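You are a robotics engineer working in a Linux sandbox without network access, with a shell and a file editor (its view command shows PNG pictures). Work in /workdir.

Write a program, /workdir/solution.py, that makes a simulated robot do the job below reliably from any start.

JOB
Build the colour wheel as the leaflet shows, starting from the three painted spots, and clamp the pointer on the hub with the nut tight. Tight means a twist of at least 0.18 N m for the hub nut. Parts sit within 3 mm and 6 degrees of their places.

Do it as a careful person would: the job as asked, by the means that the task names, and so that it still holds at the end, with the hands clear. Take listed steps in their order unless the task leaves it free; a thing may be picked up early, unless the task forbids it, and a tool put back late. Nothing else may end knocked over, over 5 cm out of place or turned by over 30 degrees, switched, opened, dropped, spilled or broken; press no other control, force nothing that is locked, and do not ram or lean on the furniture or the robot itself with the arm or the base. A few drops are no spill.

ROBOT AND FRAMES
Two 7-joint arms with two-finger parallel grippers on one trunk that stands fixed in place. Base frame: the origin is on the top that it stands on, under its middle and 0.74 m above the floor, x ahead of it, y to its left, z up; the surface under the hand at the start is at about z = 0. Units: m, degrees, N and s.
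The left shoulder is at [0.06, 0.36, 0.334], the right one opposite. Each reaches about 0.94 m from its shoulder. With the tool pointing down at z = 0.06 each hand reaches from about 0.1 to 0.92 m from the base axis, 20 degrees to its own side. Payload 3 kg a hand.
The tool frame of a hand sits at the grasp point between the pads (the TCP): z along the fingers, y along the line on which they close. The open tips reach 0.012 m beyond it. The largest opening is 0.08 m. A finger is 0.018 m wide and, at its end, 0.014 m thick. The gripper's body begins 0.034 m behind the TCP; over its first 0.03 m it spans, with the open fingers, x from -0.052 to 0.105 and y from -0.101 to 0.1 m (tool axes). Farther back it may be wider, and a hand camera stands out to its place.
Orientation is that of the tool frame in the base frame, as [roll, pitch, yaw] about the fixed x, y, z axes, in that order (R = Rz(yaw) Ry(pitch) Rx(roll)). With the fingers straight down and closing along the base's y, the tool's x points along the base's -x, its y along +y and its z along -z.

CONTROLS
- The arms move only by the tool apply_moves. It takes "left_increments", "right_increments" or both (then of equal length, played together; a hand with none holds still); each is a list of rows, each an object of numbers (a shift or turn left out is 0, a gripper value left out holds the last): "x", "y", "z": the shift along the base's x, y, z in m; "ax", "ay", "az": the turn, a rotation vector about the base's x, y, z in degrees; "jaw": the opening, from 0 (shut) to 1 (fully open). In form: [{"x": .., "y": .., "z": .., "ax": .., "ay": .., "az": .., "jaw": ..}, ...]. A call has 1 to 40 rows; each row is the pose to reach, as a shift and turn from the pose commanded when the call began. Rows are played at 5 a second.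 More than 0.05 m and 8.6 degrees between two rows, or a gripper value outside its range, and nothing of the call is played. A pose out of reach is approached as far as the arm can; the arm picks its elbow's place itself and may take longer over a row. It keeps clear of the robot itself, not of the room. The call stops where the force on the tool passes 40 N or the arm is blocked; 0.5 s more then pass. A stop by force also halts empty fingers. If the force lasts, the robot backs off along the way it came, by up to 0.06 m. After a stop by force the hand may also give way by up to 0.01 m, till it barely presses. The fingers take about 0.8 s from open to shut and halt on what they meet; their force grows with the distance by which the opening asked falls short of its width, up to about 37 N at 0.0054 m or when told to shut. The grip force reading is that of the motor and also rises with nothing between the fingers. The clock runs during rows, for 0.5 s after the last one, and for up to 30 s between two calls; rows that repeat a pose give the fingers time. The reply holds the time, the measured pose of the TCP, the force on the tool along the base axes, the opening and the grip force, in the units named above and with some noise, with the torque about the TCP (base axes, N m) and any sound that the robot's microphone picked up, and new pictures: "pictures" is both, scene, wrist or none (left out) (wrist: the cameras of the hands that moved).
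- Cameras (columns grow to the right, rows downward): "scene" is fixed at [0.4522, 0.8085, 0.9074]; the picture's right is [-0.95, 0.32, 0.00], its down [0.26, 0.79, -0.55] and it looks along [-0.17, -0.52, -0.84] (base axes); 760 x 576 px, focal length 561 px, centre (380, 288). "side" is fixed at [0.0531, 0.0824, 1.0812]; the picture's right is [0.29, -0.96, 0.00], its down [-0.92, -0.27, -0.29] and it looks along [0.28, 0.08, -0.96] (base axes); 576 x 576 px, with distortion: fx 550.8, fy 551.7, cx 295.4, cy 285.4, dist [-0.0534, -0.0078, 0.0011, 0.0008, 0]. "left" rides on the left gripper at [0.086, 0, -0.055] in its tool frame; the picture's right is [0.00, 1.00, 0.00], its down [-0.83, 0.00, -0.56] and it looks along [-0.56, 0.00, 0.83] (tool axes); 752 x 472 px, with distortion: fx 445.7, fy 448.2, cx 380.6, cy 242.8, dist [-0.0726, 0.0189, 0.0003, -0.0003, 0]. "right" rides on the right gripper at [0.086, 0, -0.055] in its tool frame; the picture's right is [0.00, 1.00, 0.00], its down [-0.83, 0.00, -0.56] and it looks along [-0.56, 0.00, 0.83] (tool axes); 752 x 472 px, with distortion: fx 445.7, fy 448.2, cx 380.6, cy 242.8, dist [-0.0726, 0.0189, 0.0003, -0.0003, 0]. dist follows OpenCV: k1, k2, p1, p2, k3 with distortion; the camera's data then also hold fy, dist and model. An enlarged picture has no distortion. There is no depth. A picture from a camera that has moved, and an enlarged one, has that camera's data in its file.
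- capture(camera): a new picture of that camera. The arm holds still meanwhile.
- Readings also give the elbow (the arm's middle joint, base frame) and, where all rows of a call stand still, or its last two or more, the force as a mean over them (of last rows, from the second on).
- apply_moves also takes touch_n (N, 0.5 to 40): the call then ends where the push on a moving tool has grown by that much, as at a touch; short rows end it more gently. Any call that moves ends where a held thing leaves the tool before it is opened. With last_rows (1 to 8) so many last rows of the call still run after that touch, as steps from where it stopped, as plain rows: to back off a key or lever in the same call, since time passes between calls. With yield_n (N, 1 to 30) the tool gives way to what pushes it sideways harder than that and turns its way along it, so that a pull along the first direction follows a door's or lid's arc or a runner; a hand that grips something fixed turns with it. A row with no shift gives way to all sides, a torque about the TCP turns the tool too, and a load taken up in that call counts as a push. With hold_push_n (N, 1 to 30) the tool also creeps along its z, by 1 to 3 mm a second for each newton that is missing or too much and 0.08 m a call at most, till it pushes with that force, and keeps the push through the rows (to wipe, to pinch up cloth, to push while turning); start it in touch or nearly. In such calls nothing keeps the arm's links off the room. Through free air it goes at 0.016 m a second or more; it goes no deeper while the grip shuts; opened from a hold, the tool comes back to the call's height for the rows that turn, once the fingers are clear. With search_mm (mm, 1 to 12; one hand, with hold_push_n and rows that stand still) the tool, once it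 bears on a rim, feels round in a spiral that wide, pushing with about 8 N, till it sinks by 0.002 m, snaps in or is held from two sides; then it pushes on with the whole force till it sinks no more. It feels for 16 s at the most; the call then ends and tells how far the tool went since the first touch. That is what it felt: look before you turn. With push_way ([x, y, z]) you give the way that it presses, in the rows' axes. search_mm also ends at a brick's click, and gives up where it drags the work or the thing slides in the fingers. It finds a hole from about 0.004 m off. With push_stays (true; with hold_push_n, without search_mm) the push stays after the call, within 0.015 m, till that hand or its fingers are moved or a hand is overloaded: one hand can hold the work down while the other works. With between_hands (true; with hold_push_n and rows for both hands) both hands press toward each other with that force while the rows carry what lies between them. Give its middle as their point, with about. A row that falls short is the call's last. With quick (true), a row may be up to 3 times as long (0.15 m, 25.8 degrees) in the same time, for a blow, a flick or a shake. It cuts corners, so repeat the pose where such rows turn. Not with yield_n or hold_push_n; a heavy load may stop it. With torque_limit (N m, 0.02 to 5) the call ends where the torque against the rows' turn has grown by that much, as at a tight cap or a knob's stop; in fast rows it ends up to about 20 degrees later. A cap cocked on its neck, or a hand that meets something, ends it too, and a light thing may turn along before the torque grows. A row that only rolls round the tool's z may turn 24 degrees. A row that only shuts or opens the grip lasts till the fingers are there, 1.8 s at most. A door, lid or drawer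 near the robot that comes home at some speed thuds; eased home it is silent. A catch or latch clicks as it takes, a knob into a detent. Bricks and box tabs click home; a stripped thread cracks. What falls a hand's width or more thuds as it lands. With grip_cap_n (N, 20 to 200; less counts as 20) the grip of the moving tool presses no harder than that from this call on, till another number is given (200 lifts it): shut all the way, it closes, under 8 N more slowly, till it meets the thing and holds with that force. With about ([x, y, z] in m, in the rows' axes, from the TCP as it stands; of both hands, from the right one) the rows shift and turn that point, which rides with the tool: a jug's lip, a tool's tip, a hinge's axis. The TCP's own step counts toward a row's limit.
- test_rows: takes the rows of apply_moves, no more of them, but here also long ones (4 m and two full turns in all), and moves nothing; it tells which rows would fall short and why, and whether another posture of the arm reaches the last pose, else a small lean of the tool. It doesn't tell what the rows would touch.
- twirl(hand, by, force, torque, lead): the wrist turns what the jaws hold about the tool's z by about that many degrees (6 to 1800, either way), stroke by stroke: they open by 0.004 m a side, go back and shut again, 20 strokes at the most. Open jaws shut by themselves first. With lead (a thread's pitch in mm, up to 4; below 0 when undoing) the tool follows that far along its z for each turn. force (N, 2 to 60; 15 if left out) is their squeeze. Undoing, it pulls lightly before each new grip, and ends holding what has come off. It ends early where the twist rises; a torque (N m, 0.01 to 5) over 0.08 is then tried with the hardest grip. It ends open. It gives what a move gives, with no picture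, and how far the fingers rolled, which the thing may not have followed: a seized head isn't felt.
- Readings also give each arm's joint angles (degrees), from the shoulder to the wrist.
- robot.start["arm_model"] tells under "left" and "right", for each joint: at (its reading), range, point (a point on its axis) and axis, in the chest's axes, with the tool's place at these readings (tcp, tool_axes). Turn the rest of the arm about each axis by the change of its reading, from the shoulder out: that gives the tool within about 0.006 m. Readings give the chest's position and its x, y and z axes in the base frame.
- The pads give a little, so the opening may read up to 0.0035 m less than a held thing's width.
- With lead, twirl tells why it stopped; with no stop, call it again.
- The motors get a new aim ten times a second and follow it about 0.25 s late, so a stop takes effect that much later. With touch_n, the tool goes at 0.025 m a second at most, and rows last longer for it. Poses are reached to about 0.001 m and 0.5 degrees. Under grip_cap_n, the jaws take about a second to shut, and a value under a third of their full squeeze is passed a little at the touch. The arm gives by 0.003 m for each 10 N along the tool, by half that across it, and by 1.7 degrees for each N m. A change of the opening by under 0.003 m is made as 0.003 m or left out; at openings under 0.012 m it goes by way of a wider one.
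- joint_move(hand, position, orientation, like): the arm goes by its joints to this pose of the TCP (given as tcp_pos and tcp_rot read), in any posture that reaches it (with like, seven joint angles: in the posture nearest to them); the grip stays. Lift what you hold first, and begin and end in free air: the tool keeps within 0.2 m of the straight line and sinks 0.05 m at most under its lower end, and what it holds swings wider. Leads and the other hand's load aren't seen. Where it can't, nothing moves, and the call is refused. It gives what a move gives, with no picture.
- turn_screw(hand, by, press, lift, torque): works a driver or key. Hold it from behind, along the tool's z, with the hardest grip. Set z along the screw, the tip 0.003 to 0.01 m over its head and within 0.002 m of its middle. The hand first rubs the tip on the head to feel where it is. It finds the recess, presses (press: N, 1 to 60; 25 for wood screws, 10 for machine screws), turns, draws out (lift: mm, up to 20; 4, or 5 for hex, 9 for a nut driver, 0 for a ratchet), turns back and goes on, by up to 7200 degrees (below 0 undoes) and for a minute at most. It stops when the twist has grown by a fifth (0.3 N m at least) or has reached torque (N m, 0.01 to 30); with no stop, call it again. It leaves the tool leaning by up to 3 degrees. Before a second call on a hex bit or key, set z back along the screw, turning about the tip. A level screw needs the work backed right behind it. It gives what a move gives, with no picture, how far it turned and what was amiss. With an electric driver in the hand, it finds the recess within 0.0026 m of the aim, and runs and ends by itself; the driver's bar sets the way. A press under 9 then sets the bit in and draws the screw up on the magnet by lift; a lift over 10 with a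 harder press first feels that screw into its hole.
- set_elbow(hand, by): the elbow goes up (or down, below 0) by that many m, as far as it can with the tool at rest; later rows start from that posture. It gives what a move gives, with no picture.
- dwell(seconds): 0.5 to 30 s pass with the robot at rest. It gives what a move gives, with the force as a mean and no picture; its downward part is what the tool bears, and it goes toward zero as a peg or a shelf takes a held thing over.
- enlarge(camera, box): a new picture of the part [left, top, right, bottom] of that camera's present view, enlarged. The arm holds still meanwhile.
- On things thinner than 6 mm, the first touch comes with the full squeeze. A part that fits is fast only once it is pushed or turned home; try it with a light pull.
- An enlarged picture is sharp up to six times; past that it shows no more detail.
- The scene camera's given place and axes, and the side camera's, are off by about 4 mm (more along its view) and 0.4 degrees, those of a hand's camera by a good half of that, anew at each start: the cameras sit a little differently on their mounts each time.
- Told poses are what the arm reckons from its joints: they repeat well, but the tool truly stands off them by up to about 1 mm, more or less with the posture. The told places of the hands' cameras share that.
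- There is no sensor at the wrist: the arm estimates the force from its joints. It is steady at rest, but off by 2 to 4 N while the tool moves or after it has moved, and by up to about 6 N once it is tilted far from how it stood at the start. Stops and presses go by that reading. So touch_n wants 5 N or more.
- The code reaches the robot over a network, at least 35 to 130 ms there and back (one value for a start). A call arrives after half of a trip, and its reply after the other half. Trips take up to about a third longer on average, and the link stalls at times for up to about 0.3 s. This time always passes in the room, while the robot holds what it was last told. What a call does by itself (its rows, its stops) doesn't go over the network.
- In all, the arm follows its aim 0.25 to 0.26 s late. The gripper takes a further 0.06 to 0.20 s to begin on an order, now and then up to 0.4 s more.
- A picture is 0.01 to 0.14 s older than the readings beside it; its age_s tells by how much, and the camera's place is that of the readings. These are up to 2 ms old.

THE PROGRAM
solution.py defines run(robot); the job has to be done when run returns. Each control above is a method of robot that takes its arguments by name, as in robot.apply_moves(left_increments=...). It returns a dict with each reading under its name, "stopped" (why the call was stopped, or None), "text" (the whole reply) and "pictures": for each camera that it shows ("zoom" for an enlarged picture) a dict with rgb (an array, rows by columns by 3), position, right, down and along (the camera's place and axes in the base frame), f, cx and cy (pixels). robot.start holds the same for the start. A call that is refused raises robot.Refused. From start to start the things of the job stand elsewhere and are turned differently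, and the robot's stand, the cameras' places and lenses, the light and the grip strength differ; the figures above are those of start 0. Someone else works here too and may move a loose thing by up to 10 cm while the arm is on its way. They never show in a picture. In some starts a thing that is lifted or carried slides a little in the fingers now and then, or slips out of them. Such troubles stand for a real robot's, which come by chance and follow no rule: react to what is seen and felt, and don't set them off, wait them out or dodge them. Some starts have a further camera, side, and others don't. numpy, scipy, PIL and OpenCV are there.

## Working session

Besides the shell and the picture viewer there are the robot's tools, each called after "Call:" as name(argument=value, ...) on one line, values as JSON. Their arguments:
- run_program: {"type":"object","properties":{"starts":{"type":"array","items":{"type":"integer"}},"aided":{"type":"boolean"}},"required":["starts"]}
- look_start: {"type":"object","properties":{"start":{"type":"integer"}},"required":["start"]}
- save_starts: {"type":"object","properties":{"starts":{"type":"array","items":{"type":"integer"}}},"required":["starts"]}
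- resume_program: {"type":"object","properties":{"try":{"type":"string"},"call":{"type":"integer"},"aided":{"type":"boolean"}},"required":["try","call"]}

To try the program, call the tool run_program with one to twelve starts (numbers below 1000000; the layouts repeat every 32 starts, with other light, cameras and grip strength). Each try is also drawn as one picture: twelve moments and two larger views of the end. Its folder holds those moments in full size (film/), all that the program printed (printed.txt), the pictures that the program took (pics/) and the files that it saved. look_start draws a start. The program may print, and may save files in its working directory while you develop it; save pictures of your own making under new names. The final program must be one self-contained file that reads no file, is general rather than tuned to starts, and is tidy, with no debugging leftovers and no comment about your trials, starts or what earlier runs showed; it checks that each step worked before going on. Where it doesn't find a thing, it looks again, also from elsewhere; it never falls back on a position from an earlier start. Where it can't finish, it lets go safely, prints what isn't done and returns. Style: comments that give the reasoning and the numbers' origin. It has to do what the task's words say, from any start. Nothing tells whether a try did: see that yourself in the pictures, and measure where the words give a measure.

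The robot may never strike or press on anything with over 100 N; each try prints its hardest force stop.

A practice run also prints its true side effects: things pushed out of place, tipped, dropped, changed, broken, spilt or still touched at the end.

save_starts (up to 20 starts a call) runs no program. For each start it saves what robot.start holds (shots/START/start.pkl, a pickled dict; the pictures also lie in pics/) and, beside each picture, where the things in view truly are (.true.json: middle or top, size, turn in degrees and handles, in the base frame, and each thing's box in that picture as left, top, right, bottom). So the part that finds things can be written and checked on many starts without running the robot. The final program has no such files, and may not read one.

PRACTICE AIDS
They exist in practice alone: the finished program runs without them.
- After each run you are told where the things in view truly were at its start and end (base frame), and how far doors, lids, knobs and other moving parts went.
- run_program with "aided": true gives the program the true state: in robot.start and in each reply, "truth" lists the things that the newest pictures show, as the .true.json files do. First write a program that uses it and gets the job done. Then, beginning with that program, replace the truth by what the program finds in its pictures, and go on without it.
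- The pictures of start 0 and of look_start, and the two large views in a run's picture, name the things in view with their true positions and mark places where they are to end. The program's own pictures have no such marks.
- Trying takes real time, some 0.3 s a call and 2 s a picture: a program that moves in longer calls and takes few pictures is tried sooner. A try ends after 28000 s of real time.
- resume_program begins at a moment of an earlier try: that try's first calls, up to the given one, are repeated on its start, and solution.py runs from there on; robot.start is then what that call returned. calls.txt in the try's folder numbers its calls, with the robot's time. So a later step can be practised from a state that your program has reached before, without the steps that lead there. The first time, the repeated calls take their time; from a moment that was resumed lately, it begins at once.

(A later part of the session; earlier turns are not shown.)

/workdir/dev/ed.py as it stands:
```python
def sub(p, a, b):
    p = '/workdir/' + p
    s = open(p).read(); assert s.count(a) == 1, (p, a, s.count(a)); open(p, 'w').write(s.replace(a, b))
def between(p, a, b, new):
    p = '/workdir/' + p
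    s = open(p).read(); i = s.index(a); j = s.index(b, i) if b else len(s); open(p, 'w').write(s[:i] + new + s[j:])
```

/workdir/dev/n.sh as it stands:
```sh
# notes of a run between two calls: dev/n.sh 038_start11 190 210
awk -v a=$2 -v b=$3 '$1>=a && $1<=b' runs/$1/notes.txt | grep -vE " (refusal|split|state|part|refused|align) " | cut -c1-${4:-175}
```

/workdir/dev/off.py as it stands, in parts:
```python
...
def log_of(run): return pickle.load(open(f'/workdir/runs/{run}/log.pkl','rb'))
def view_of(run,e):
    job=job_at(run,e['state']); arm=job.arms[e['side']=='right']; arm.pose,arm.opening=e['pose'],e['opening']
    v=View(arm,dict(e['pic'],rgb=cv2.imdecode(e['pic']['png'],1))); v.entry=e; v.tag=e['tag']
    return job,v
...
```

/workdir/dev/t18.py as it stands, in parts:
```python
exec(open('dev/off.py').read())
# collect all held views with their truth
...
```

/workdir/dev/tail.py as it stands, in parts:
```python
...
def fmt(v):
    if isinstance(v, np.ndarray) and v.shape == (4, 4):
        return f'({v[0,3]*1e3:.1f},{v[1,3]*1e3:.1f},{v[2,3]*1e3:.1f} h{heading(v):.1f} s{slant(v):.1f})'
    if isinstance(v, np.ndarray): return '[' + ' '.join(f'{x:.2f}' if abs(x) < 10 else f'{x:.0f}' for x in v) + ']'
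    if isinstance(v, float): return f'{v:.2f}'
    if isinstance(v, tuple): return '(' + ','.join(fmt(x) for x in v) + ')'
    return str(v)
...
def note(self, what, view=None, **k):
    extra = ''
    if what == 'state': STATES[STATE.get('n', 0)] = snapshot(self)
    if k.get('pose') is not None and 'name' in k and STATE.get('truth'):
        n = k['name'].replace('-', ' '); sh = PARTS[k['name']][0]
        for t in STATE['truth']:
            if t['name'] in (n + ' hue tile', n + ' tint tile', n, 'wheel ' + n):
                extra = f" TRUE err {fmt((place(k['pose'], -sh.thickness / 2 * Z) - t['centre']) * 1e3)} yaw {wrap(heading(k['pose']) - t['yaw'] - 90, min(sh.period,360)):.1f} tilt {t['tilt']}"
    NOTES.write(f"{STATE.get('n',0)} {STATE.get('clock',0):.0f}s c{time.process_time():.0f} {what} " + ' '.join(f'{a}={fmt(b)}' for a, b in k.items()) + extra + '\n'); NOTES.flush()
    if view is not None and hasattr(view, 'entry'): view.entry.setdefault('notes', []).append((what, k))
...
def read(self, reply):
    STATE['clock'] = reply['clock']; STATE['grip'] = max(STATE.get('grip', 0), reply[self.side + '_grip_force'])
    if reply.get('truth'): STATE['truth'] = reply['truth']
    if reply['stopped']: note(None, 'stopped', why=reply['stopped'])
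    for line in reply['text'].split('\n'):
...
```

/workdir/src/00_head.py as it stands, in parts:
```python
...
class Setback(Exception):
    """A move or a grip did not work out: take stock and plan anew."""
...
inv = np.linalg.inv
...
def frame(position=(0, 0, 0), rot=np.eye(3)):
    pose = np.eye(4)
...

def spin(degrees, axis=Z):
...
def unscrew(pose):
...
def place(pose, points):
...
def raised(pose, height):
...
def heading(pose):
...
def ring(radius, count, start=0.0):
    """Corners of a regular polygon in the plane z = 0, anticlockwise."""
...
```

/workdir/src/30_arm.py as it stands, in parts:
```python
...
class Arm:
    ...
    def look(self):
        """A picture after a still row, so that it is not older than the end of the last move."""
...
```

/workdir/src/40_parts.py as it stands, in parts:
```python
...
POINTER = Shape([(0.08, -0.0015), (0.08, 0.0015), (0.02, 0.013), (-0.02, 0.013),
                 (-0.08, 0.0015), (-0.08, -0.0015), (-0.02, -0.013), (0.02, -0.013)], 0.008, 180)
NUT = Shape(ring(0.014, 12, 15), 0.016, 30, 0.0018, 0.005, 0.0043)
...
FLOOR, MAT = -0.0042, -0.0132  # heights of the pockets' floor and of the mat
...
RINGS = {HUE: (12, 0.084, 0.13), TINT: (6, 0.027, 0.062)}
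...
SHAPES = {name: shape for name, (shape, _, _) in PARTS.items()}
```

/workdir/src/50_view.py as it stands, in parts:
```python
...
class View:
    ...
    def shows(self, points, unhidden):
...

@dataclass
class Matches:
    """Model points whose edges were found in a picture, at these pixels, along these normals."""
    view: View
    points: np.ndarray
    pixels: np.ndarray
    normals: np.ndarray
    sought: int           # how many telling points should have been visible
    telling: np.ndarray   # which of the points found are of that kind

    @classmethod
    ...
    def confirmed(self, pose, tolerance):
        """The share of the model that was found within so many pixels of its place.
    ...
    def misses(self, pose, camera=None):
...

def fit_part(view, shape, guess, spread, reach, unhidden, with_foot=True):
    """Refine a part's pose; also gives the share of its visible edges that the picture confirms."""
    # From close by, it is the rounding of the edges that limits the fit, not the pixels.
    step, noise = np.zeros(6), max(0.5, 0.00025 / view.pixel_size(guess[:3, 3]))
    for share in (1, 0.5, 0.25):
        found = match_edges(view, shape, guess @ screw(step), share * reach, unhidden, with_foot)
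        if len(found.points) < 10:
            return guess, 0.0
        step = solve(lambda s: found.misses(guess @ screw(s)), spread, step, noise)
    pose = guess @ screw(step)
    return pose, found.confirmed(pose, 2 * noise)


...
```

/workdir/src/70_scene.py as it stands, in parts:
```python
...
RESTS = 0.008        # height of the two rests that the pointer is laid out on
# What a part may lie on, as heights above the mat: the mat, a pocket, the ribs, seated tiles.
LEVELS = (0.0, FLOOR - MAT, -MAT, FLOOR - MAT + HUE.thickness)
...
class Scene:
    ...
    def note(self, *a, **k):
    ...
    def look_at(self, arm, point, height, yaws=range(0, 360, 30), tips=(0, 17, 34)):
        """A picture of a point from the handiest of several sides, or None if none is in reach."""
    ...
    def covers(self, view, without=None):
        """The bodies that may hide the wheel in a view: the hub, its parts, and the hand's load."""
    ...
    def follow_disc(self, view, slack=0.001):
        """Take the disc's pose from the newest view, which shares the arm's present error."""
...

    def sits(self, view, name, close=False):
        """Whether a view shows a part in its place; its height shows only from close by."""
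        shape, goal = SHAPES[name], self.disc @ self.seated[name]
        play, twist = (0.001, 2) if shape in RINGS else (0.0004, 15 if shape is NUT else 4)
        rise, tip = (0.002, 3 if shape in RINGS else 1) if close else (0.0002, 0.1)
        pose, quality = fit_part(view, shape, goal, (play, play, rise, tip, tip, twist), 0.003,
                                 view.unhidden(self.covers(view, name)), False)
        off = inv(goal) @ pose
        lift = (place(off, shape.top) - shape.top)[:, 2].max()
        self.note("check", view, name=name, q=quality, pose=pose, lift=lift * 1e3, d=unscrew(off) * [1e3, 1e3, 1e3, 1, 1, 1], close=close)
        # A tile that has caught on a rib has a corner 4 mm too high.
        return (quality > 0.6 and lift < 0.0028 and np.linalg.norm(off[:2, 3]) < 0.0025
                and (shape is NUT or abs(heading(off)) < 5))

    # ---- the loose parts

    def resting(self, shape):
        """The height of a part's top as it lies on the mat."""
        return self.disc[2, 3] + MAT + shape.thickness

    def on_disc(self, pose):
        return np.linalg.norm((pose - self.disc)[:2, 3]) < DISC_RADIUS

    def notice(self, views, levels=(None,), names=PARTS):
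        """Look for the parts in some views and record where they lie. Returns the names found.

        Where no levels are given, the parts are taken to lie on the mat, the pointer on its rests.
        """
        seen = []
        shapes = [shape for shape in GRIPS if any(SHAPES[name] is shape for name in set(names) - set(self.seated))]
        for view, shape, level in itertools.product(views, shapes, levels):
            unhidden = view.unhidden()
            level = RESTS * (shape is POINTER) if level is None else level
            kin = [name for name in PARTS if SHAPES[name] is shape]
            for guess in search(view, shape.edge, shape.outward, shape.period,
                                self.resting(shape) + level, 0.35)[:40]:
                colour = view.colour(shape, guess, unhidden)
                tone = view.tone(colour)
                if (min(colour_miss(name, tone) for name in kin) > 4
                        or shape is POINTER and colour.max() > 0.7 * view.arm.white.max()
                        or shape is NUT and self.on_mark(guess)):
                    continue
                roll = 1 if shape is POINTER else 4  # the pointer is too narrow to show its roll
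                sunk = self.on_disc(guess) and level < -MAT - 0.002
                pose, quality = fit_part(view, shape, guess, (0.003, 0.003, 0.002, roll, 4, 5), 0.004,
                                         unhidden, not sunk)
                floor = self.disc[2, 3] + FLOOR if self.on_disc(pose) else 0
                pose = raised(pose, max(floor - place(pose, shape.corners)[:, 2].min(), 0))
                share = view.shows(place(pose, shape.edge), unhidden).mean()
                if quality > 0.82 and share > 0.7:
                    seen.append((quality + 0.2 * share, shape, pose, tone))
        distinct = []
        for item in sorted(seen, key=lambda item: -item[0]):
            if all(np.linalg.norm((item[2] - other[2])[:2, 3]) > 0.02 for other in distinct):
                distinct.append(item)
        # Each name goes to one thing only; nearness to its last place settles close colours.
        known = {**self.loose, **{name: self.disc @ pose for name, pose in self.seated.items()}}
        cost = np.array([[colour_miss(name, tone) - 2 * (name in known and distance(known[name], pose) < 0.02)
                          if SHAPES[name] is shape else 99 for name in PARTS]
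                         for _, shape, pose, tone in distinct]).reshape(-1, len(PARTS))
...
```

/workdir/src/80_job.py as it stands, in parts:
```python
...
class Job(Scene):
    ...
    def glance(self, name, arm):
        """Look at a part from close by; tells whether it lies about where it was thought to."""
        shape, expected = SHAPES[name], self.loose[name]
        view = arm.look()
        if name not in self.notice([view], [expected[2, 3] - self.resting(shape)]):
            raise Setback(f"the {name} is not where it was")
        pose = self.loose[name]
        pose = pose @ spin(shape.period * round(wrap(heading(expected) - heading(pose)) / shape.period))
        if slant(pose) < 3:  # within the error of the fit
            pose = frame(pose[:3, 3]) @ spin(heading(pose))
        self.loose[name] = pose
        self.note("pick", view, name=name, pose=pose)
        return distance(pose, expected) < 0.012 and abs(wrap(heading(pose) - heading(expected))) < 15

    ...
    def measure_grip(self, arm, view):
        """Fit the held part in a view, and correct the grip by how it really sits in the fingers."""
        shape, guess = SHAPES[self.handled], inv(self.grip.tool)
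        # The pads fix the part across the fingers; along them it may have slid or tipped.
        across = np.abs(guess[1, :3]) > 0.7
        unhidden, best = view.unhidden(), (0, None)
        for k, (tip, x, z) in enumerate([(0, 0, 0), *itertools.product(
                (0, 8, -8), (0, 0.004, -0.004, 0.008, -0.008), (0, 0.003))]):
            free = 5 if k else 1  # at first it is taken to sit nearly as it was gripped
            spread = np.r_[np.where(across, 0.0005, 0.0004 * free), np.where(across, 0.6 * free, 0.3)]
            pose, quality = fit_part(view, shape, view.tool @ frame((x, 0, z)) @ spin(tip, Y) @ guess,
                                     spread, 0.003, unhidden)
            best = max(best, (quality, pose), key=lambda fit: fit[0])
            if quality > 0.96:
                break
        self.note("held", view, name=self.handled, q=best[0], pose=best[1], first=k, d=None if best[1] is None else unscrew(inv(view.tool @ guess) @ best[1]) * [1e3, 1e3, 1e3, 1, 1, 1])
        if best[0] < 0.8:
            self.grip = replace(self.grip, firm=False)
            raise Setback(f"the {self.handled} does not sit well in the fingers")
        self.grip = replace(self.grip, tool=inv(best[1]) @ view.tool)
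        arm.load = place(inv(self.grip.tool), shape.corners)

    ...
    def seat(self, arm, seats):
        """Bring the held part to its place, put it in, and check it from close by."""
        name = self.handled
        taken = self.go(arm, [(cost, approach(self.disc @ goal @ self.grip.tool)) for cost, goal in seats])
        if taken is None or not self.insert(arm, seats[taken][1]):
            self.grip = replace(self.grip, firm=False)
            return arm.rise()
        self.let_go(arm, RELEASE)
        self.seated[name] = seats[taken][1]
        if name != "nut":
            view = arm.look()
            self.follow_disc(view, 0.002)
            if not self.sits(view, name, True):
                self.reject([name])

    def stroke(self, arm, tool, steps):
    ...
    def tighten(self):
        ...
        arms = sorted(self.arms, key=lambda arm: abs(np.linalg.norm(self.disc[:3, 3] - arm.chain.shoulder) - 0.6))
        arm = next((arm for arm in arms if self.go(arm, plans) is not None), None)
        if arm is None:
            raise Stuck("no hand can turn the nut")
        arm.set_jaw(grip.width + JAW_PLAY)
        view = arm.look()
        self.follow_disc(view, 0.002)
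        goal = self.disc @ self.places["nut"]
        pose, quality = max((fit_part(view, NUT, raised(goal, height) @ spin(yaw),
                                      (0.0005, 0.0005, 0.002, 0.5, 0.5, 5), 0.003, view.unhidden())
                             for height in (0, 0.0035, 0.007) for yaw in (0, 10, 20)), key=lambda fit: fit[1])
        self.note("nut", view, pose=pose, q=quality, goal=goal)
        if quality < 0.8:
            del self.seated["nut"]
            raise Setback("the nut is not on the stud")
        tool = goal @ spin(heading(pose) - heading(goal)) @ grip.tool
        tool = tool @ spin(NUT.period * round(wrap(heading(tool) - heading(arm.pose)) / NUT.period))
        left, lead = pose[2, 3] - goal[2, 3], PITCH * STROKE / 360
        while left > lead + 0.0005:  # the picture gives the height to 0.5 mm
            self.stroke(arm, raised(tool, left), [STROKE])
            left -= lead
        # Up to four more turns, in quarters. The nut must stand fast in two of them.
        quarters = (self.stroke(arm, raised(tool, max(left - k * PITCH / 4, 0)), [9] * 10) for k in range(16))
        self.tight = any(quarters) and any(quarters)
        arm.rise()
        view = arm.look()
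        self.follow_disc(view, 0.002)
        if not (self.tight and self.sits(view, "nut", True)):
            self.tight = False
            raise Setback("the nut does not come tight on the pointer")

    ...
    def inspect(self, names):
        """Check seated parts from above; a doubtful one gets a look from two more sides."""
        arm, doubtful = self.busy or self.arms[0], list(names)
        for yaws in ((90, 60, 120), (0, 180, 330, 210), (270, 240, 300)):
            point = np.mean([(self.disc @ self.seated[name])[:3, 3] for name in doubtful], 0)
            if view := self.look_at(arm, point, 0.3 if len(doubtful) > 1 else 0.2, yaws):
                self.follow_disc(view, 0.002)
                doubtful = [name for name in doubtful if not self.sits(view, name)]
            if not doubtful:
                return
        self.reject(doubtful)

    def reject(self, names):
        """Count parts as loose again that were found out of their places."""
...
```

```bash
cd /workdir && sh dev/n.sh 038_start8 262 284 230; echo; sh dev/n.sh 038_start9 98 106; echo; grep -h "stopped" runs/038_start11/notes.txt | grep -v "as much as was asked" | cut -c1-250; echo; grep -E " (drag|pressed|dragged) " runs/038_start3/notes.txt | cut -c1-200; grep -h " shut " runs/038_*/notes.txt | awk '{split($5,a,"="); if (a[2]<-2.2||a[2]>0.5) print}' | head -20; grep -c "refusal" runs/038_start4/notes.txt; grep -h " refusal " runs/038_*/notes.txt | sed -E 's/.*why=//; s/q=\[.*//; s/[-0-9.]+/N/g' | sort | uniq -c | sort -rn | cut -c1-260
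```

```text
264 490s c86 disc n=272 q=0.95 step=[-0.02 -0.30 0.61 -0.26 -0.01 -0.21]
264 490s c86 check name=yellow-green q=1.00 pose=(178.5,154.0,26.4 h-150.1 s0.1) lift=0.05 d=[-0.05 0.13 -0.14 0.22 -0.20 -0.06] close=True
266 512s c97 drag name=blue-violet arm=left shift=[25 25 0.00] tool=(97.2,534.6,33.7 h36.0 s20.1)
270 518s c98 pressed left=-8.48 force=[-1.00 -2.80 5.40]
270 518s c98 SETBACK why=the finger did not come down on the blue-violet
274 528s c99 disc n=722 q=1.00 step=[1.42 -0.04 0.70 0.07 -0.09 0.07]
276 533s c103 plan name=blue-violet arm=left cost=45.00 firm=True
279 544s c105 pick name=blue-violet pose=(70.8,530.9,13.7 h-135.9 s0.0) TRUE err [-1.16 -0.07 0.15] yaw 0.1 tilt 0
281 548s c105 down off=[-0.09 0.38 -0.67 -0.18 0.10 -0.07] q=[-105 25 -4.50 157 -146 -15 -189]
282 550s c105 shut d=-1.10 force=[0.60 -1.90 3.10]

98 208s c55 held name=yellow q=1.00 pose=(456.5,214.6,40.4 h-19.2 s0.1) first=0 d=[0.13 -0.03 -0.09 0.11 0.03 -0.01] TRUE err [-2.55 -6.37 -0.06] yaw -0.2 tilt 0
98 208s c55 disc n=63 q=0.83 step=[-0.04 0.14 -0.15 -0.03 0.19 -0.10]
100 210s c55 in left=2.27 off=[-0.73 0.48 -2.43 0.23 -0.10 0.28] force=[-0.70 -1.30 9.50] q=[22 20 -3.90 148 -34 15 -59]
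102 211s c55 held name=yellow q=1.00 pose=(455.0,212.5,35.3 h-19.8 s2.4) first=1 d=[0.22 -2.02 0.58 2.71 0.06 -0.02] TRUE err [-2.97 -8.20 -1.23] yaw 0.2 tilt 4
102 211s c55 disc n=58 q=0.81 step=[0.24 -0.08 0.05 -0.05 0.15 -0.07]
104 213s c55 in left=2.75 off=[-0.46 -0.48 -2.83 0.03 0.34 -0.44] force=[-3.40 -0.80 12] q=[18 20 -1.60 148 -31 13 -62]
105 214s c55 SETBACK why=the arm fell short of its aim

446 752s c103 stopped why=stopped in row 9 (left hand): the force on the tool passed its limit at 40 N (the readings are from after the stop); the commanded pose is now the measured one
647 1072s c106 stopped why=stopped in row 2 (right hand): the torque grew by the amount asked; the commanded pose is now the measured one

95 222s c76 drag name=yellow arm=left shift=[35 0.00 0.00] tool=(181.9,446.4,34.9 h-0.0 s20.6)
99 228s c77 pressed left=0.05 force=[-1.20 -1.30 3.60]
101 231s c77 dragged off=[-2.08 -0.64 -0.05] force=[-6.50 0.20 13] q=[-18 27 10 152 150 -24 20]
148 270s c61 shut d=-42.00 force=[-0.80 0.60 0.00]
241 458s c82 shut d=-42.00 force=[0.00 0.30 0.00]
342 659s c126 shut d=-42.00 force=[-1.40 0.00 -1.90]
191
    529 it found no way there; nothing moved 
```

```bash
cd /workdir && sh dev/n.sh 038_start11 432 452 230; grep -E "^44[4-7] " runs/038_start11/calls.txt | cut -c1-300; echo;  sh dev/n.sh 037_start17 127 133 230; sh dev/n.sh 037_start17 346 352 230
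```

```text
433 733s c101 disc n=950 q=1.00 step=[-0.31 -0.21 0.21 -0.21 0.19 -0.07]
433 733s c101 check name=red q=0.98 pose=(311.3,103.4,26.8 h-117.9 s0.2) lift=-0.10 d=[-0.51 0.02 -0.12 -0.01 0.04 -0.07] close=False TRUE err [0.26 -0.62 0.30] yaw 0.1 tilt 0
433 733s c101 check name=blue q=1.00 pose=(304.2,288.3,26.2 h122.1 s0.3) lift=-0.03 d=[0.05 -0.20 -0.03 0.00 0.01 -0.06] close=False TRUE err [0.14 -0.73 -0.29] yaw 0.1 tilt 0
433 733s c101 check name=yellow q=1.00 pose=(468.1,201.1,26.1 h2.0 s0.3) lift=0.08 d=[0.18 -0.50 0.07 0.01 -0.02 -0.21] close=False TRUE err [0.09 -0.91 -0.38] yaw -0.0 tilt 0
433 733s c101 check name=orange q=1.00 pose=(418.2,107.1,26.7 h-57.8 s0.3) lift=0.11 d=[0.07 0.30 0.11 0.00 0.00 0.04] close=False TRUE err [0.22 -0.93 0.17] yaw 0.2 tilt 0
433 733s c101 check name=violet q=0.98 pose=(253.7,194.0,26.5 h-177.9 s0.3) lift=-0.23 d=[0.34 -0.44 -0.24 -0.00 0.01 -0.03] close=False TRUE err [-0.31 -1.07 0.02] yaw 0.1 tilt 0
433 733s c101 check name=green q=1.00 pose=(410.7,292.1,25.9 h61.8 s0.3) lift=0.02 d=[-0.20 0.12 0.01 -0.00 0.00 -0.37] close=False
433 733s c101 check name=yellow-orange q=1.00 pose=(455.8,147.8,26.4 h-27.9 s0.3) lift=0.08 d=[0.07 0.23 0.07 -0.01 -0.02 -0.10] close=False TRUE err [-0.24 -0.24 -0.14] yaw 0.1 tilt 0
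433 733s c101 check name=red-orange q=1.00 pose=(364.8,90.8,26.9 h-87.4 s0.3) lift=0.09 d=[-0.18 -0.19 0.09 0.00 0.00 0.39] close=False TRUE err [-0.19 -0.20 0.38] yaw -0.4 tilt 0
433 733s c101 check name=red-violet q=0.98 pose=(270.3,140.4,26.7 h-147.6 s0.3) lift=-0.21 d=[0.24 0.15 -0.22 -0.00 0.01 0.26] close=False TRUE err [0.27 -0.67 0.19] yaw 0.4 tilt 0
433 733s c101 check name=blue-violet q=0.98 pose=(266.1,247.5,26.3 h152.0 s0.3) lift=-0.25 d=[0.26 0.13 -0.26 0.00 0.03 -0.16] close=False TRUE err [0.06 -0.49 -0.24] yaw 0.0 tilt 0
433 733s c101 check name=blue-green q=1.00 pose=(357.1,304.2,26.1 h91.8 s0.3) lift=0.07 d=[-0.35 -0.18 0.07 0.00 0.00 -0.37] close=False
433 733s c102 check name=yellow-green q=1.00 pose=(451.2,254.5,25.9 h32.0 s0.3) lift=-0.02 d=[-0.27 0.18 -0.03 0.00 0.01 -0.14] close=False
433 733s c102 check name=primrose q=1.00 pose=(405.8,198.5,26.4 h2.1 s0.3) lift=0.15 d=[0.31 -0.73 0.14 -0.00 -0.02 -0.06] close=False TRUE err [-0.23 -0.49 -0.10] yaw 0.1 tilt 0
433 733s c102 check name=peach q=1.00 pose=(384.7,160.0,26.5 h-57.7 s0.3) lift=0.05 d=[-0.09 0.08 0.05 -0.00 0.00 0.16] close=False TRUE err [-0.32 -1.01 0.02] yaw 0.3 tilt 0
433 733s c102 check name=rose q=1.00 pose=(340.4,157.8,26.6 h-117.9 s0.3) lift=-0.02 d=[0.30 0.32 -0.02 -0.00 0.00 -0.03] close=False TRUE err [0.33 -1.22 0.10] yaw 0.1 tilt 0
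433 733s c102 check name=lilac q=1.00 pose=(316.5,196.0,26.5 h-178.2 s0.3) lift=-0.08 d=[0.00 -0.11 -0.08 -0.00 0.00 -0.37] close=False TRUE err [0.49 -1.02 -0.03] yaw -0.2 tilt 0
433 733s c102 check name=sky q=1.00 pose=(337.0,235.2,26.4 h122.1 s0.3) lift=0.02 d=[0.07 0.25 0.02 0.00 -0.00 -0.07] close=False TRUE err [0.03 -0.85 -0.14] yaw 0.1 tilt 0
433 733s c102 check name=mint q=1.00 pose=(381.6,237.1,26.2 h62.5 s0.3) lift=0.04 d=[0.12 0.23 0.04 0.00 -0.00 0.31] close=False TRUE err [-0.41 -0.89 -0.27] yaw 0.5 tilt 0
433 733s c102 plan name=pointer arm=left cost=0.00 firm=True
436 737s c102 pick name=pointer pose=(475.3,481.1,19.8 h90.1 s0.0)
438 741s c102 down off=[-0.01 0.59 -0.21 0.10 0.40 -0.22] q=[-15 22 -0.80 148 4.00 10 71]
439 742s c102 shut d=-0.90 force=[0.00 1.60 -1.80]
442 746s c102 held name=pointer q=1.00 pose=(360.4,197.3,79.9 h2.2 s0.4) first=0 d=[-0.28 -0.25 -0.03 -0.00 0.03 -0.24]
442 746s c102 disc n=512 q=1.00 step=[-0.21 0.53 0.09 -0.15 0.11 -0.04]
444 748s c103 held name=pointer q=1.00 pose=(360.5,198.2,70.4 h2.2 s0.3) first=0 d=[-0.03 -0.07 0.07 -0.00 -0.05 -0.00]
444 748s c103 disc n=482 q=0.98 step=[0.13 0.22 0.22 -0.12 0.14 -0.01]
446 752s c103 stopped why=stopped in row 9 (left hand): the force on the tool passed its limit at 40 N (the readings are from after the stop); the commanded pose is now the measured one
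446 752s c103 in left=-0.38 off=[-0.70 0.11 0.38 -0.01 0.14 -0.05] force=[0.00 0.40 0.90] q=[19 12 5.90 164 -12 4.70 39]
449 755s c103 disc n=560 q=1.00 step=[-0.07 -0.27 -0.24 -0.17 0.11 -0.03]
449 755s c103 check name=pointer q=0.96 pose=(361.1,198.1,38.6 h2.2 s0.8) lift=1.28 d=[0.28 0.01 0.61 -0.34 0.48 0.10] close=True
451 758s c103 disc n=910 q=1.00 step=[0.24 -0.32 0.32 -0.22 0.18 0.09]
451 758s c103 check name=red q=0.98 pose=(311.4,103.5,26.9 h-117.8 s0.3) lift=-0.10 d=[-0.49 0.03 -0.11 -0.01 0.03 0.05] close=False TRUE err [0.35 -0.49 0.42] yaw 0.2 tilt 0
451 758s c103 check name=blue q=1.00 pose=(304.3,288.5,26.3 h122.2 s0.3) lift=-0.01 d=[0.05 -0.23 -0.02 -0.00 0.01 0.04] close=False TRUE err [0.25 -0.55 -0.19] yaw 0.2 tilt 0
451 758s c103 check name=yellow q=1.00 pose=(468.2,201.3,26.2 h2.0 s0.3) lift=0.06 d=[0.21 -0.52 0.05 0.01 -0.01 -0.13] close=False TRUE err [0.20 -0.74 -0.26] yaw 0.0 tilt 0
451 758s c103 check name=orange q=1.00 pose=(418.3,107.3,26.8 h-57.8 s0.3) lift=0.13 d=[0.07 0.30 0.12 -0.00 -0.01 0.02] close=False TRUE err [0.31 -0.76 0.33] yaw 0.2 tilt 0
451 758s c103 check name=violet q=0.97 pose=(253.8,194.1,26.6 h-177.9 s0.3) lift=-0.24 d=[0.34 -0.45 -0.24 -0.00 0.01 -0.05] close=False TRUE err [-0.23 -0.90 0.11] yaw 0.1 tilt 0
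451 758s c103 check name=green q=1.00 pose=(410.9,292.3,26.0 h61.9 s0.3) lift=0.02 d=[-0.17 0.09 0.02 0.00 0.00 -0.29] close=False
451 758s c103 check name=yellow-orange q=1.00 pose=(455.9,148.0,26.5 h-28.0 s0.3) lift=0.08 d=[0.10 0.25 0.07 -0.00 -0.02 -0.17] close=False TRUE err [-0.12 -0.06 0.01] yaw 0.0 tilt 0
451 758s c103 check name=red-orange q=1.00 pose=(364.9,91.0,27.0 h-87.4 s0.3) lift=0.10 d=[-0.18 -0.17 0.09 0.00 0.00 0.38] close=False TRUE err [-0.08 -0.03 0.52] yaw -0.4 tilt 0
451 758s c103 check name=red-violet q=0.98 pose=(270.4,140.5,26.8 h-147.6 s0.3) lift=-0.21 d=[0.23 0.14 -0.22 -0.00 0.02 0.26] close=False TRUE err [0.36 -0.50 0.29] yaw 0.4 tilt 0
451 758s c103 check name=blue-violet q=0.98 pose=(266.2,247.7,26.3 h152.0 s0.3) lift=-0.25 d=[0.26 0.11 -0.26 0.00 0.03 -0.13] close=False TRUE err [0.15 -0.32 -0.16] yaw 0.0 tilt 0
451 758s c103 check name=blue-green q=1.00 pose=(357.2,304.3,26.2 h91.8 s0.3) lift=0.07 d=[-0.33 -0.19 0.07 0.00 0.00 -0.38] close=False
451 758s c103 check name=yellow-green q=1.00 pose=(451.3,254.7,26.0 h32.0 s0.3) lift=-0.02 d=[-0.26 0.16 -0.03 0.00 0.01 -0.18] close=False
451 758s c103 check name=primrose q=1.00 pose=(405.9,198.7,26.5 h2.1 s0.3) lift=0.10 d=[0.35 -0.74 0.10 -0.00 -0.01 -0.02] close=False TRUE err [-0.11 -0.33 -0.02] yaw 0.1 tilt 0
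451 758s c103 check name=peach q=1.00 pose=(384.8,160.2,26.6 h-57.8 s0.3) lift=0.04 d=[-0.08 0.09 0.04 -0.00 0.00 0.06] close=False TRUE err [-0.22 -0.84 0.14] yaw 0.2 tilt 0
451 758s c103 check name=rose q=1.00 pose=(340.4,158.0,26.7 h-117.8 s0.3) lift=-0.02 d=[0.31 0.32 -0.02 0.00 0.00 0.00] close=False TRUE err [0.41 -1.06 0.22] yaw 0.2 tilt 0
451 758s c103 check name=lilac q=1.00 pose=(316.6,196.2,26.6 h-178.2 s0.3) lift=-0.09 d=[0.03 -0.10 -0.09 0.00 0.01 -0.37] close=False TRUE err [0.54 -0.88 0.06] yaw -0.2 tilt 0
451 758s c103 check name=sky q=1.00 pose=(337.2,235.4,26.4 h122.2 s0.3) lift=0.01 d=[0.11 0.20 0.01 0.00 -0.00 0.02] close=False TRUE err [0.13 -0.63 -0.05] yaw 0.2 tilt 0
451 758s c103 check name=mint q=1.00 pose=(381.7,237.3,26.3 h62.5 s0.3) lift=0.05 d=[0.14 0.18 0.04 0.00 -0.00 0.35] close=False TRUE err [-0.28 -0.72 -0.16] yaw 0.5 tilt 0
451 758s c103 check name=pointer q=0.97 pose=(361.3,197.8,38.7 h2.3 s0.3) lift=0.22 d=[0.22 0.02 0.22 -0.00 -0.00 0.09] close=False
451 758s c104 plan name=nut arm=left cost=0.00 firm=True
444 747.8 s apply_moves
445 748.7 s apply_moves
446 751.5 s apply_moves
447 752.8 s apply_moves

128 258s c72 held name=yellow q=1.00 pose=(456.0,163.4,41.5 h-19.7 s0.2) first=0 d=[-0.14 -0.11 -0.06 -0.02 0.05 -0.10] TRUE err [0.02 -0.54 -0.04] yaw 0.3 tilt 1
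128 258s c72 disc n=62 q=0.81 step=[-0.00 -0.04 0.70 0.01 0.02 -0.04]
130 260s c72 in left=-0.41 off=[-0.36 -0.29 0.41 0.09 0.28 0.35] force=[-0.20 0.70 0.30] q=[28 22 -1.30 146 -1.30 12 -81]
131 261s c72 stopped why=stopped in row 1 (left hand): the force on the tool passed its limit at 40 N (the readings are from after the stop); the commanded pose is now the measured one
347 583s c99 held name=rose q=1.00 pose=(319.8,171.5,40.4 h-139.3 s0.2) first=0 d=[0.20 -0.49 -0.08 -0.11 -0.16 -0.15] TRUE err [-0.21 0.51 0.91] yaw -0.3 tilt 1
347 583s c99 disc n=186 q=0.99 step=[-0.13 0.21 0.24 0.10 -0.04 0.05]
349 585s c99 in left=0.74 off=[0.04 0.02 -0.74 -0.14 0.18 0.10] force=[-1.20 2.70 4.00] q=[36 13 0.90 168 5.80 -2.10 -18]
350 586s c99 stopped why=stopped in row 1 (left hand): the force on the tool passed its limit at 40 N (the readings are from after the stop); the commanded pose is now the measured one
```

```bash
cd /workdir && cat > dev/e1.py <<'EOF'
exec(open('dev/ed.py').read())
V,S,P='src/50_view.py','src/70_scene.py','src/80_job.py'
sub(V,'''def fit_part(view, shape, guess, spread, reach, unhidden, with_foot=True):
    """Refine a part's pose; also gives the share of its visible edges that the picture confirms."""
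''','''@dataclass
class Fit:
    pose: np.ndarray
    quality: float  # the share of the part's visible outline that the picture confirms
    support: int    # how many points of the model lie on edges of the picture


def fit_part(view, shape, guess, spread, reach, unhidden, with_foot=True):
    """Refine a part's pose; spread tells how far each shift and turn of it may be off."""
''')
sub(V,'''            return guess, 0.0
''','''            return Fit(guess, 0.0, 0)
''')
sub(V,'''    return pose, found.confirmed(pose, 2 * noise)
''','''    return Fit(pose, found.confirmed(pose, 2 * noise), np.sum(np.abs(found.misses(pose)) < 2 * noise))


def best_fit(fits):
    """The best of several fits. The first is from the likeliest guess, and stands if it is good.

    A top edge can pass for a lower edge, so the number of points explained counts as well.
    """
    first = next(fits)
    if first.quality > 0.96:
        return first
    return max([replace(first, support=1.08 * first.support), *fits], key=lambda fit: fit.quality * fit.support)
''')
s=open(S).read()
a=s.index('    def sits(self'); b=s.index('    # ---- the loose parts')
s=s[:a]+'''    def proud(self, view, name, close=False):
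        """How far a part's highest corner stands above its place; infinite if it is not there.

        The height shows only from close by.
        """
        shape, goal = SHAPES[name], self.disc @ self.seated[name]
        play, twist = (0.001, 2) if shape in RINGS else (0.0004, 15 if shape is NUT else 4)
        rise, tip = (0.002, 3 if shape in RINGS else 1) if close else (0.0002, 0.1)
        fit = fit_part(view, shape, goal, (play, play, rise, tip, tip, twist), 0.003,
                       view.unhidden(self.covers(view, name)), False)
        off = inv(goal) @ fit.pose
        lift = (place(off, shape.top) - shape.top)[:, 2].max()
        self.note("check", view, name=name, q=fit.quality, pose=fit.pose, lift=lift * 1e3, d=unscrew(off) * [1e3, 1e3, 1e3, 1, 1, 1], close=close)
        there = (fit.quality > 0.6 and np.linalg.norm(off[:2, 3]) < 0.0025
                 and (shape is NUT or abs(heading(off)) < 5))
        return lift if there else np.inf

    def sits(self, arm, name):
        """Whether the part that the hand has just left lies flat in its place.

        One picture gives the height to about 1 mm, so in doubt one from another side is added.
        """
        view = arm.look()
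        self.follow_disc(view, 0.002)
        heights = [self.proud(view, name, True)]
        if heights[0] > 0.002:
            yaws = heading(view.pose) + np.array([180, 140, -140, 100, -100, 60, -60])
            if view := self.look_at(arm, (self.disc @ self.seated[name])[:3, 3], 0.15, yaws, (34,)):
                self.follow_disc(view, 0.002)
                heights.append(self.proud(view, name, True))
        heights = [height for height in heights if height < np.inf]
        return bool(heights) and np.mean(heights) < 0.0027  # caught on a rib, a corner is 4.2 mm too high

'''+s[b:]
open(S,'w').write(s)
sub(S,'''    def notice(self, views''','''    def fit_lying(self, view, shape, guess, unhidden):
        """Fit a loose part. It cannot reach into what bears it, and a pocket hides its lower edges."""
        roll = 1 if shape is POINTER else 4  # the pointer is too narrow to show its roll
        sunk = self.on_disc(guess) and guess[2, 3] < self.disc[2, 3] + shape.thickness - 0.002
        fit = fit_part(view, shape, guess, (0.003, 0.003, 0.002, roll, 4, 5), 0.004, unhidden, not sunk)
        floor = self.disc[2, 3] + FLOOR if self.on_disc(fit.pose) else 0
        return replace(fit, pose=raised(fit.pose, max(floor - place(fit.pose, shape.corners)[:, 2].min(), 0)))

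    def notice(self, views''')
s=open(S).read()
a=s.index("                roll = 1 if shape is POINTER else 4  # the pointer is too narrow to show its roll\n                sunk"); b=s.index('        distinct = []')
s=s[:a]+'''                fit = self.fit_lying(view, shape, guess, unhidden)
                share = view.shows(place(fit.pose, shape.edge), unhidden).mean()
                if fit.quality > SURE and share > 0.7:
                    seen.append((fit.quality + 0.2 * share, shape, fit.pose, tone))
'''+s[b:]
open(S,'w').write(s)
sub(S,'''# What a part may lie on''','''SURE = 0.82          # fit quality; a tile fitted the wrong way round reaches about 0.75
# What a part may lie on''')
s=open(P).read()
a=s.index('        view = arm.look()\n        if name not in self.notice([view], [expected'); b=s.index('        pose = pose @ spin(shape.period * round(')
s=s[:a]+'''        view = arm.look()
        self.notice([view], [expected[2, 3] - self.resting(shape)])
        # A part that fell may lie propped up on something.
        propped = raised(frame(self.loose[name][:3, 3]) @ spin(heading(self.loose[name])), 0.005)
        guesses, unhidden = [self.loose[name]] + [propped @ spin(20, axis) for axis in ring(1, 8)], view.unhidden()
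        fit = best_fit(self.fit_lying(view, shape, guess, unhidden) for guess in guesses)
        if fit.quality < SURE:
            raise Setback(f"the {name} is not where it was")
        pose = fit.pose
'''+s[b:]
s=s.replace('self.note("pick", view, name=name, pose=pose)','self.note("pick", view, name=name, q=fit.quality, pose=pose)')
a=s.index('        unhidden, best = view.unhidden(), (0, None)'); b=s.index('        arm.load = place(inv(self.grip.tool), shape.corners)')
s=s[:a]+'''        unhidden = view.unhidden()

        def fit_from(slide, free):
            spread = np.r_[np.where(across, 0.0005, 0.0004 * free), np.where(across, 0.6 * free, 0.3)]
            return fit_part(view, shape, view.tool @ slide @ guess, spread, 0.003, unhidden)

        slides = [frame((x, 0, z)) @ spin(tip, Y) for tip in (0, 8, -8)
                  for x in (0, 0.004, -0.004, 0.008, -0.008) for z in (0, 0.003)]
        fit = best_fit(fit_from(*start) for start in [(frame(), 1)] + [(slide, 5) for slide in slides])
        self.note("held", view, name=self.handled, q=fit.quality, pose=fit.pose, d=unscrew(inv(view.tool @ guess) @ fit.pose) * [1e3, 1e3, 1e3, 1, 1, 1])
        if fit.quality < 0.7:  # less than SURE, since the wheel behind it may have its colour
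            self.grip = replace(self.grip, firm=False)
            raise Setback(f"the {self.handled} does not sit well in the fingers")
        self.grip = replace(self.grip, tool=inv(fit.pose) @ view.tool)
'''+s[b:]
open(P,'w').write(s)
sub(P,'''        if name != "nut":
            view = arm.look()
            self.follow_disc(view, 0.002)
            if not self.sits(view, name, True):
                self.reject([name])
''','''        if name != "nut" and not self.sits(arm, name):
            self.reject([name])
''')
sub(P,'''        pose, quality = max((fit_part(view, NUT, raised(goal, height) @ spin(yaw),
                                      (0.0005, 0.0005, 0.002, 0.5, 0.5, 5), 0.003, view.unhidden())
                             for height in (0, 0.0035, 0.007) for yaw in (0, 10, 20)), key=lambda fit: fit[1])
        self.note("nut", view, pose=pose, q=quality, goal=goal)
        if quality < 0.8:
''','''        fit = max((fit_part(view, NUT, raised(goal, height) @ spin(yaw), (0.0005, 0.0005, 0.002, 0.5, 0.5, 5),
                            0.003, view.unhidden()) for height in (0, 0.0035, 0.007) for yaw in (0, 10, 20)),
                  key=lambda fit: fit.quality * fit.support)
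        pose = fit.pose
        self.note("nut", view, pose=pose, q=fit.quality, goal=goal)
        if fit.quality < 0.7:
''')
sub(P,'''        view = arm.look()
        self.follow_disc(view, 0.002)
        if not (self.tight and self.sits(view, "nut", True)):
            self.tight = False
''','''        self.tight = fast and self.sits(arm, "nut")
        if not self.tight:
''')
sub(P,'self.tight = any(quarters) and any(quarters)','fast = any(quarters) and any(quarters)')
sub(P,'if not self.sits(view, name)]','if self.proud(view, name) == np.inf]')
EOF
python3 dev/e1.py && python3 dev/build.py dev/tail.py && cat > dev/t21.py <<'EOF'
exec(open('dev/off.py').read())
import collections
def truth(e,name):
    n=name.replace('-',' ')
    return next((t for t in e['truth'] or [] if t['name'] in (n+' hue tile',n+' tint tile')),None)
for a in sys.argv[1:]:
    run,name,tags=a.split(':')
    for e in log_of(run):
        if e['tag'] not in tags.split(','): continue
        job,v=view_of(run,e); arm=v.arm; arm.look=lambda: v; t=truth(e,name); got={}
        job.note=lambda what,view=None,**k: got.update(k) if what=='pick' else None
        try: r=job.glance(name,arm); p=job.loose[name]; print(run,e['tag'],name,r,'q%.2f'%got['q'],fmt(p),t and (fmt((place(p,-0.0065*Z)-t['centre'])*1e3),t['tilt']))
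        except Setback as s: print(run,e['tag'],s)
EOF
python3 dev/t21.py 038_start25:yellow:91,101,141 038_start3:red:39 038_start3:yellow:97 038_start8:blue-violet:268 038_start23:peach:354 038_start4:red-orange:317,320,328,331,339,354 037_start2:green:144,153; grep -h " nut pose" runs/03[78]*/notes.txt | cut -c1-120
```

```text
1911 lines
038_start25 91 yellow True q1.00 (181.4,378.0,16.7 h-90.3 s6.1) ('[0.05 -1.00 0.21]', 6)
038_start25 101 yellow True q1.00 (181.6,378.1,16.5 h-90.3 s6.1) ('[0.31 -0.88 0.03]', 6)
038_start25 141 yellow True q1.00 (181.6,378.1,16.5 h-90.3 s6.1) ('[0.26 -0.94 0.01]', 6)
038_start3 39 red True q1.00 (324.3,-102.7,17.4 h-139.7 s0.0) ('[0.32 -1.74 -0.08]', 0)
038_start3 97 yellow True q1.00 (181.1,398.5,16.4 h-172.5 s8.0) ('[0.02 0.43 -0.04]', 8)
038_start8 268 blue-violet True q1.00 (131.3,496.3,16.8 h-135.7 s5.4) ('[-0.11 -0.66 0.34]', 5)
038_start23 354 the peach is not where it was
038_start4 317 red-orange True q0.93 (410.1,432.5,19.4 h-108.2 s0.0) ('[0.12 0.52 -5.13]', 24)
038_start4 320 red-orange True q0.95 (408.0,432.3,28.4 h-111.1 s20.8) ('[-1.78 2.63 4.31]', 24)
038_start4 328 red-orange True q0.94 (410.3,432.9,19.6 h-108.0 s3.1) ('[0.48 1.21 -4.87]', 24)
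038_start4 331 red-orange True q0.89 (408.8,432.2,28.2 h-110.5 s18.2) ('[-0.99 2.20 4.02]', 24)
038_start4 339 red-orange True q0.91 (409.7,432.1,27.5 h-105.1 s17.8) ('[0.87 1.69 3.29]', 24)
038_start4 354 red-orange True q0.99 (416.5,444.8,17.2 h-111.3 s0.0) ('[-0.54 0.82 -0.29]', 0)
037_start2 144 green True q1.00 (186.5,-34.9,17.0 h-82.3 s8.3) None
037_start2 153 green True q1.00 (187.0,-35.4,17.0 h-82.3 s8.4) None
419 685s c96 nut pose=(352.1,201.6,61.5 h1.4 s0.3) q=1.00 goal=(352.1,202.0,54.5 h-19.4 s0.3)
453 734s c107 nut pose=(354.5,198.1,62.1 h-20.8 s0.3) q=1.00 goal=(354.3,198.5,54.9 h-19.3 s0.3)
521 950s c177 nut pose=(354.8,199.3,61.2 h0.5 s0.0) q=1.00 goal=(354.8,199.7,54.4 h-0.1 s0.5)
424 703s c91 nut pose=(342.0,180.2,61.1 h7.1 s0.4) q=1.00 goal=(342.0,180.6,54.3 h-1.0 s0.2)
443 760s c95 nut pose=(335.1,186.6,61.6 h-4.6 s0.2) q=1.00 goal=(335.0,187.0,54.9 h2.0 s0.4)
474 797s c101 nut pose=(359.5,302.1,62.3 h5.7 s0.6) q=1.00 goal=(358.7,302.0,54.6 h-8.6 s0.1)
470 787s c106 nut pose=(361.0,196.6,61.2 h10.7 s0.2) q=1.00 goal=(360.6,197.1,54.5 h2.1 s0.5)
452 764s c118 nut pose=(354.0,201.6,61.6 h16.1 s0.5) q=1.00 goal=(353.8,202.3,54.5 h-0.1 s0.5)
446 757s c104 nut pose=(355.1,200.0,61.9 h-1.3 s0.5) q=1.00 goal=(355.4,200.7,54.4 h-19.2 s0.3)
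506 911s c120 nut pose=(303.2,198.7,61.9 h4.3 s0.5) q=1.00 goal=(303.1,199.3,55.0 h-2.0 s0.2)
476 811s c127 nut pose=(353.8,186.9,61.4 h-2.1 s0.5) q=1.00 goal=(353.4,187.1,54.4 h-0.6 s0.2)
676 1281s c177 nut pose=(302.7,245.8,61.5 h-3.2 s0.6) q=1.00 goal=(302.4,246.5,54.4 h-2.1 s0.2)
455 761s c102 nut pose=(336.9,296.5,61.8 h-2.9 s0.5) q=1.00 goal=(336.5,296.3,54.5 h-9.2 s0.1)
510 934s c132 nut pose=(273.4,206.4,61.6 h-177.6 s0.2) q=1.00 goal=(273.3,206.6,54.9 h-177.6 s0.2)
461 754s c109 nut pose=(355.1,247.6,61.2 h-20.4 s0.4) q=0.99 goal=(355.0,248.1,54.1 h-19.3 s0.2)
```

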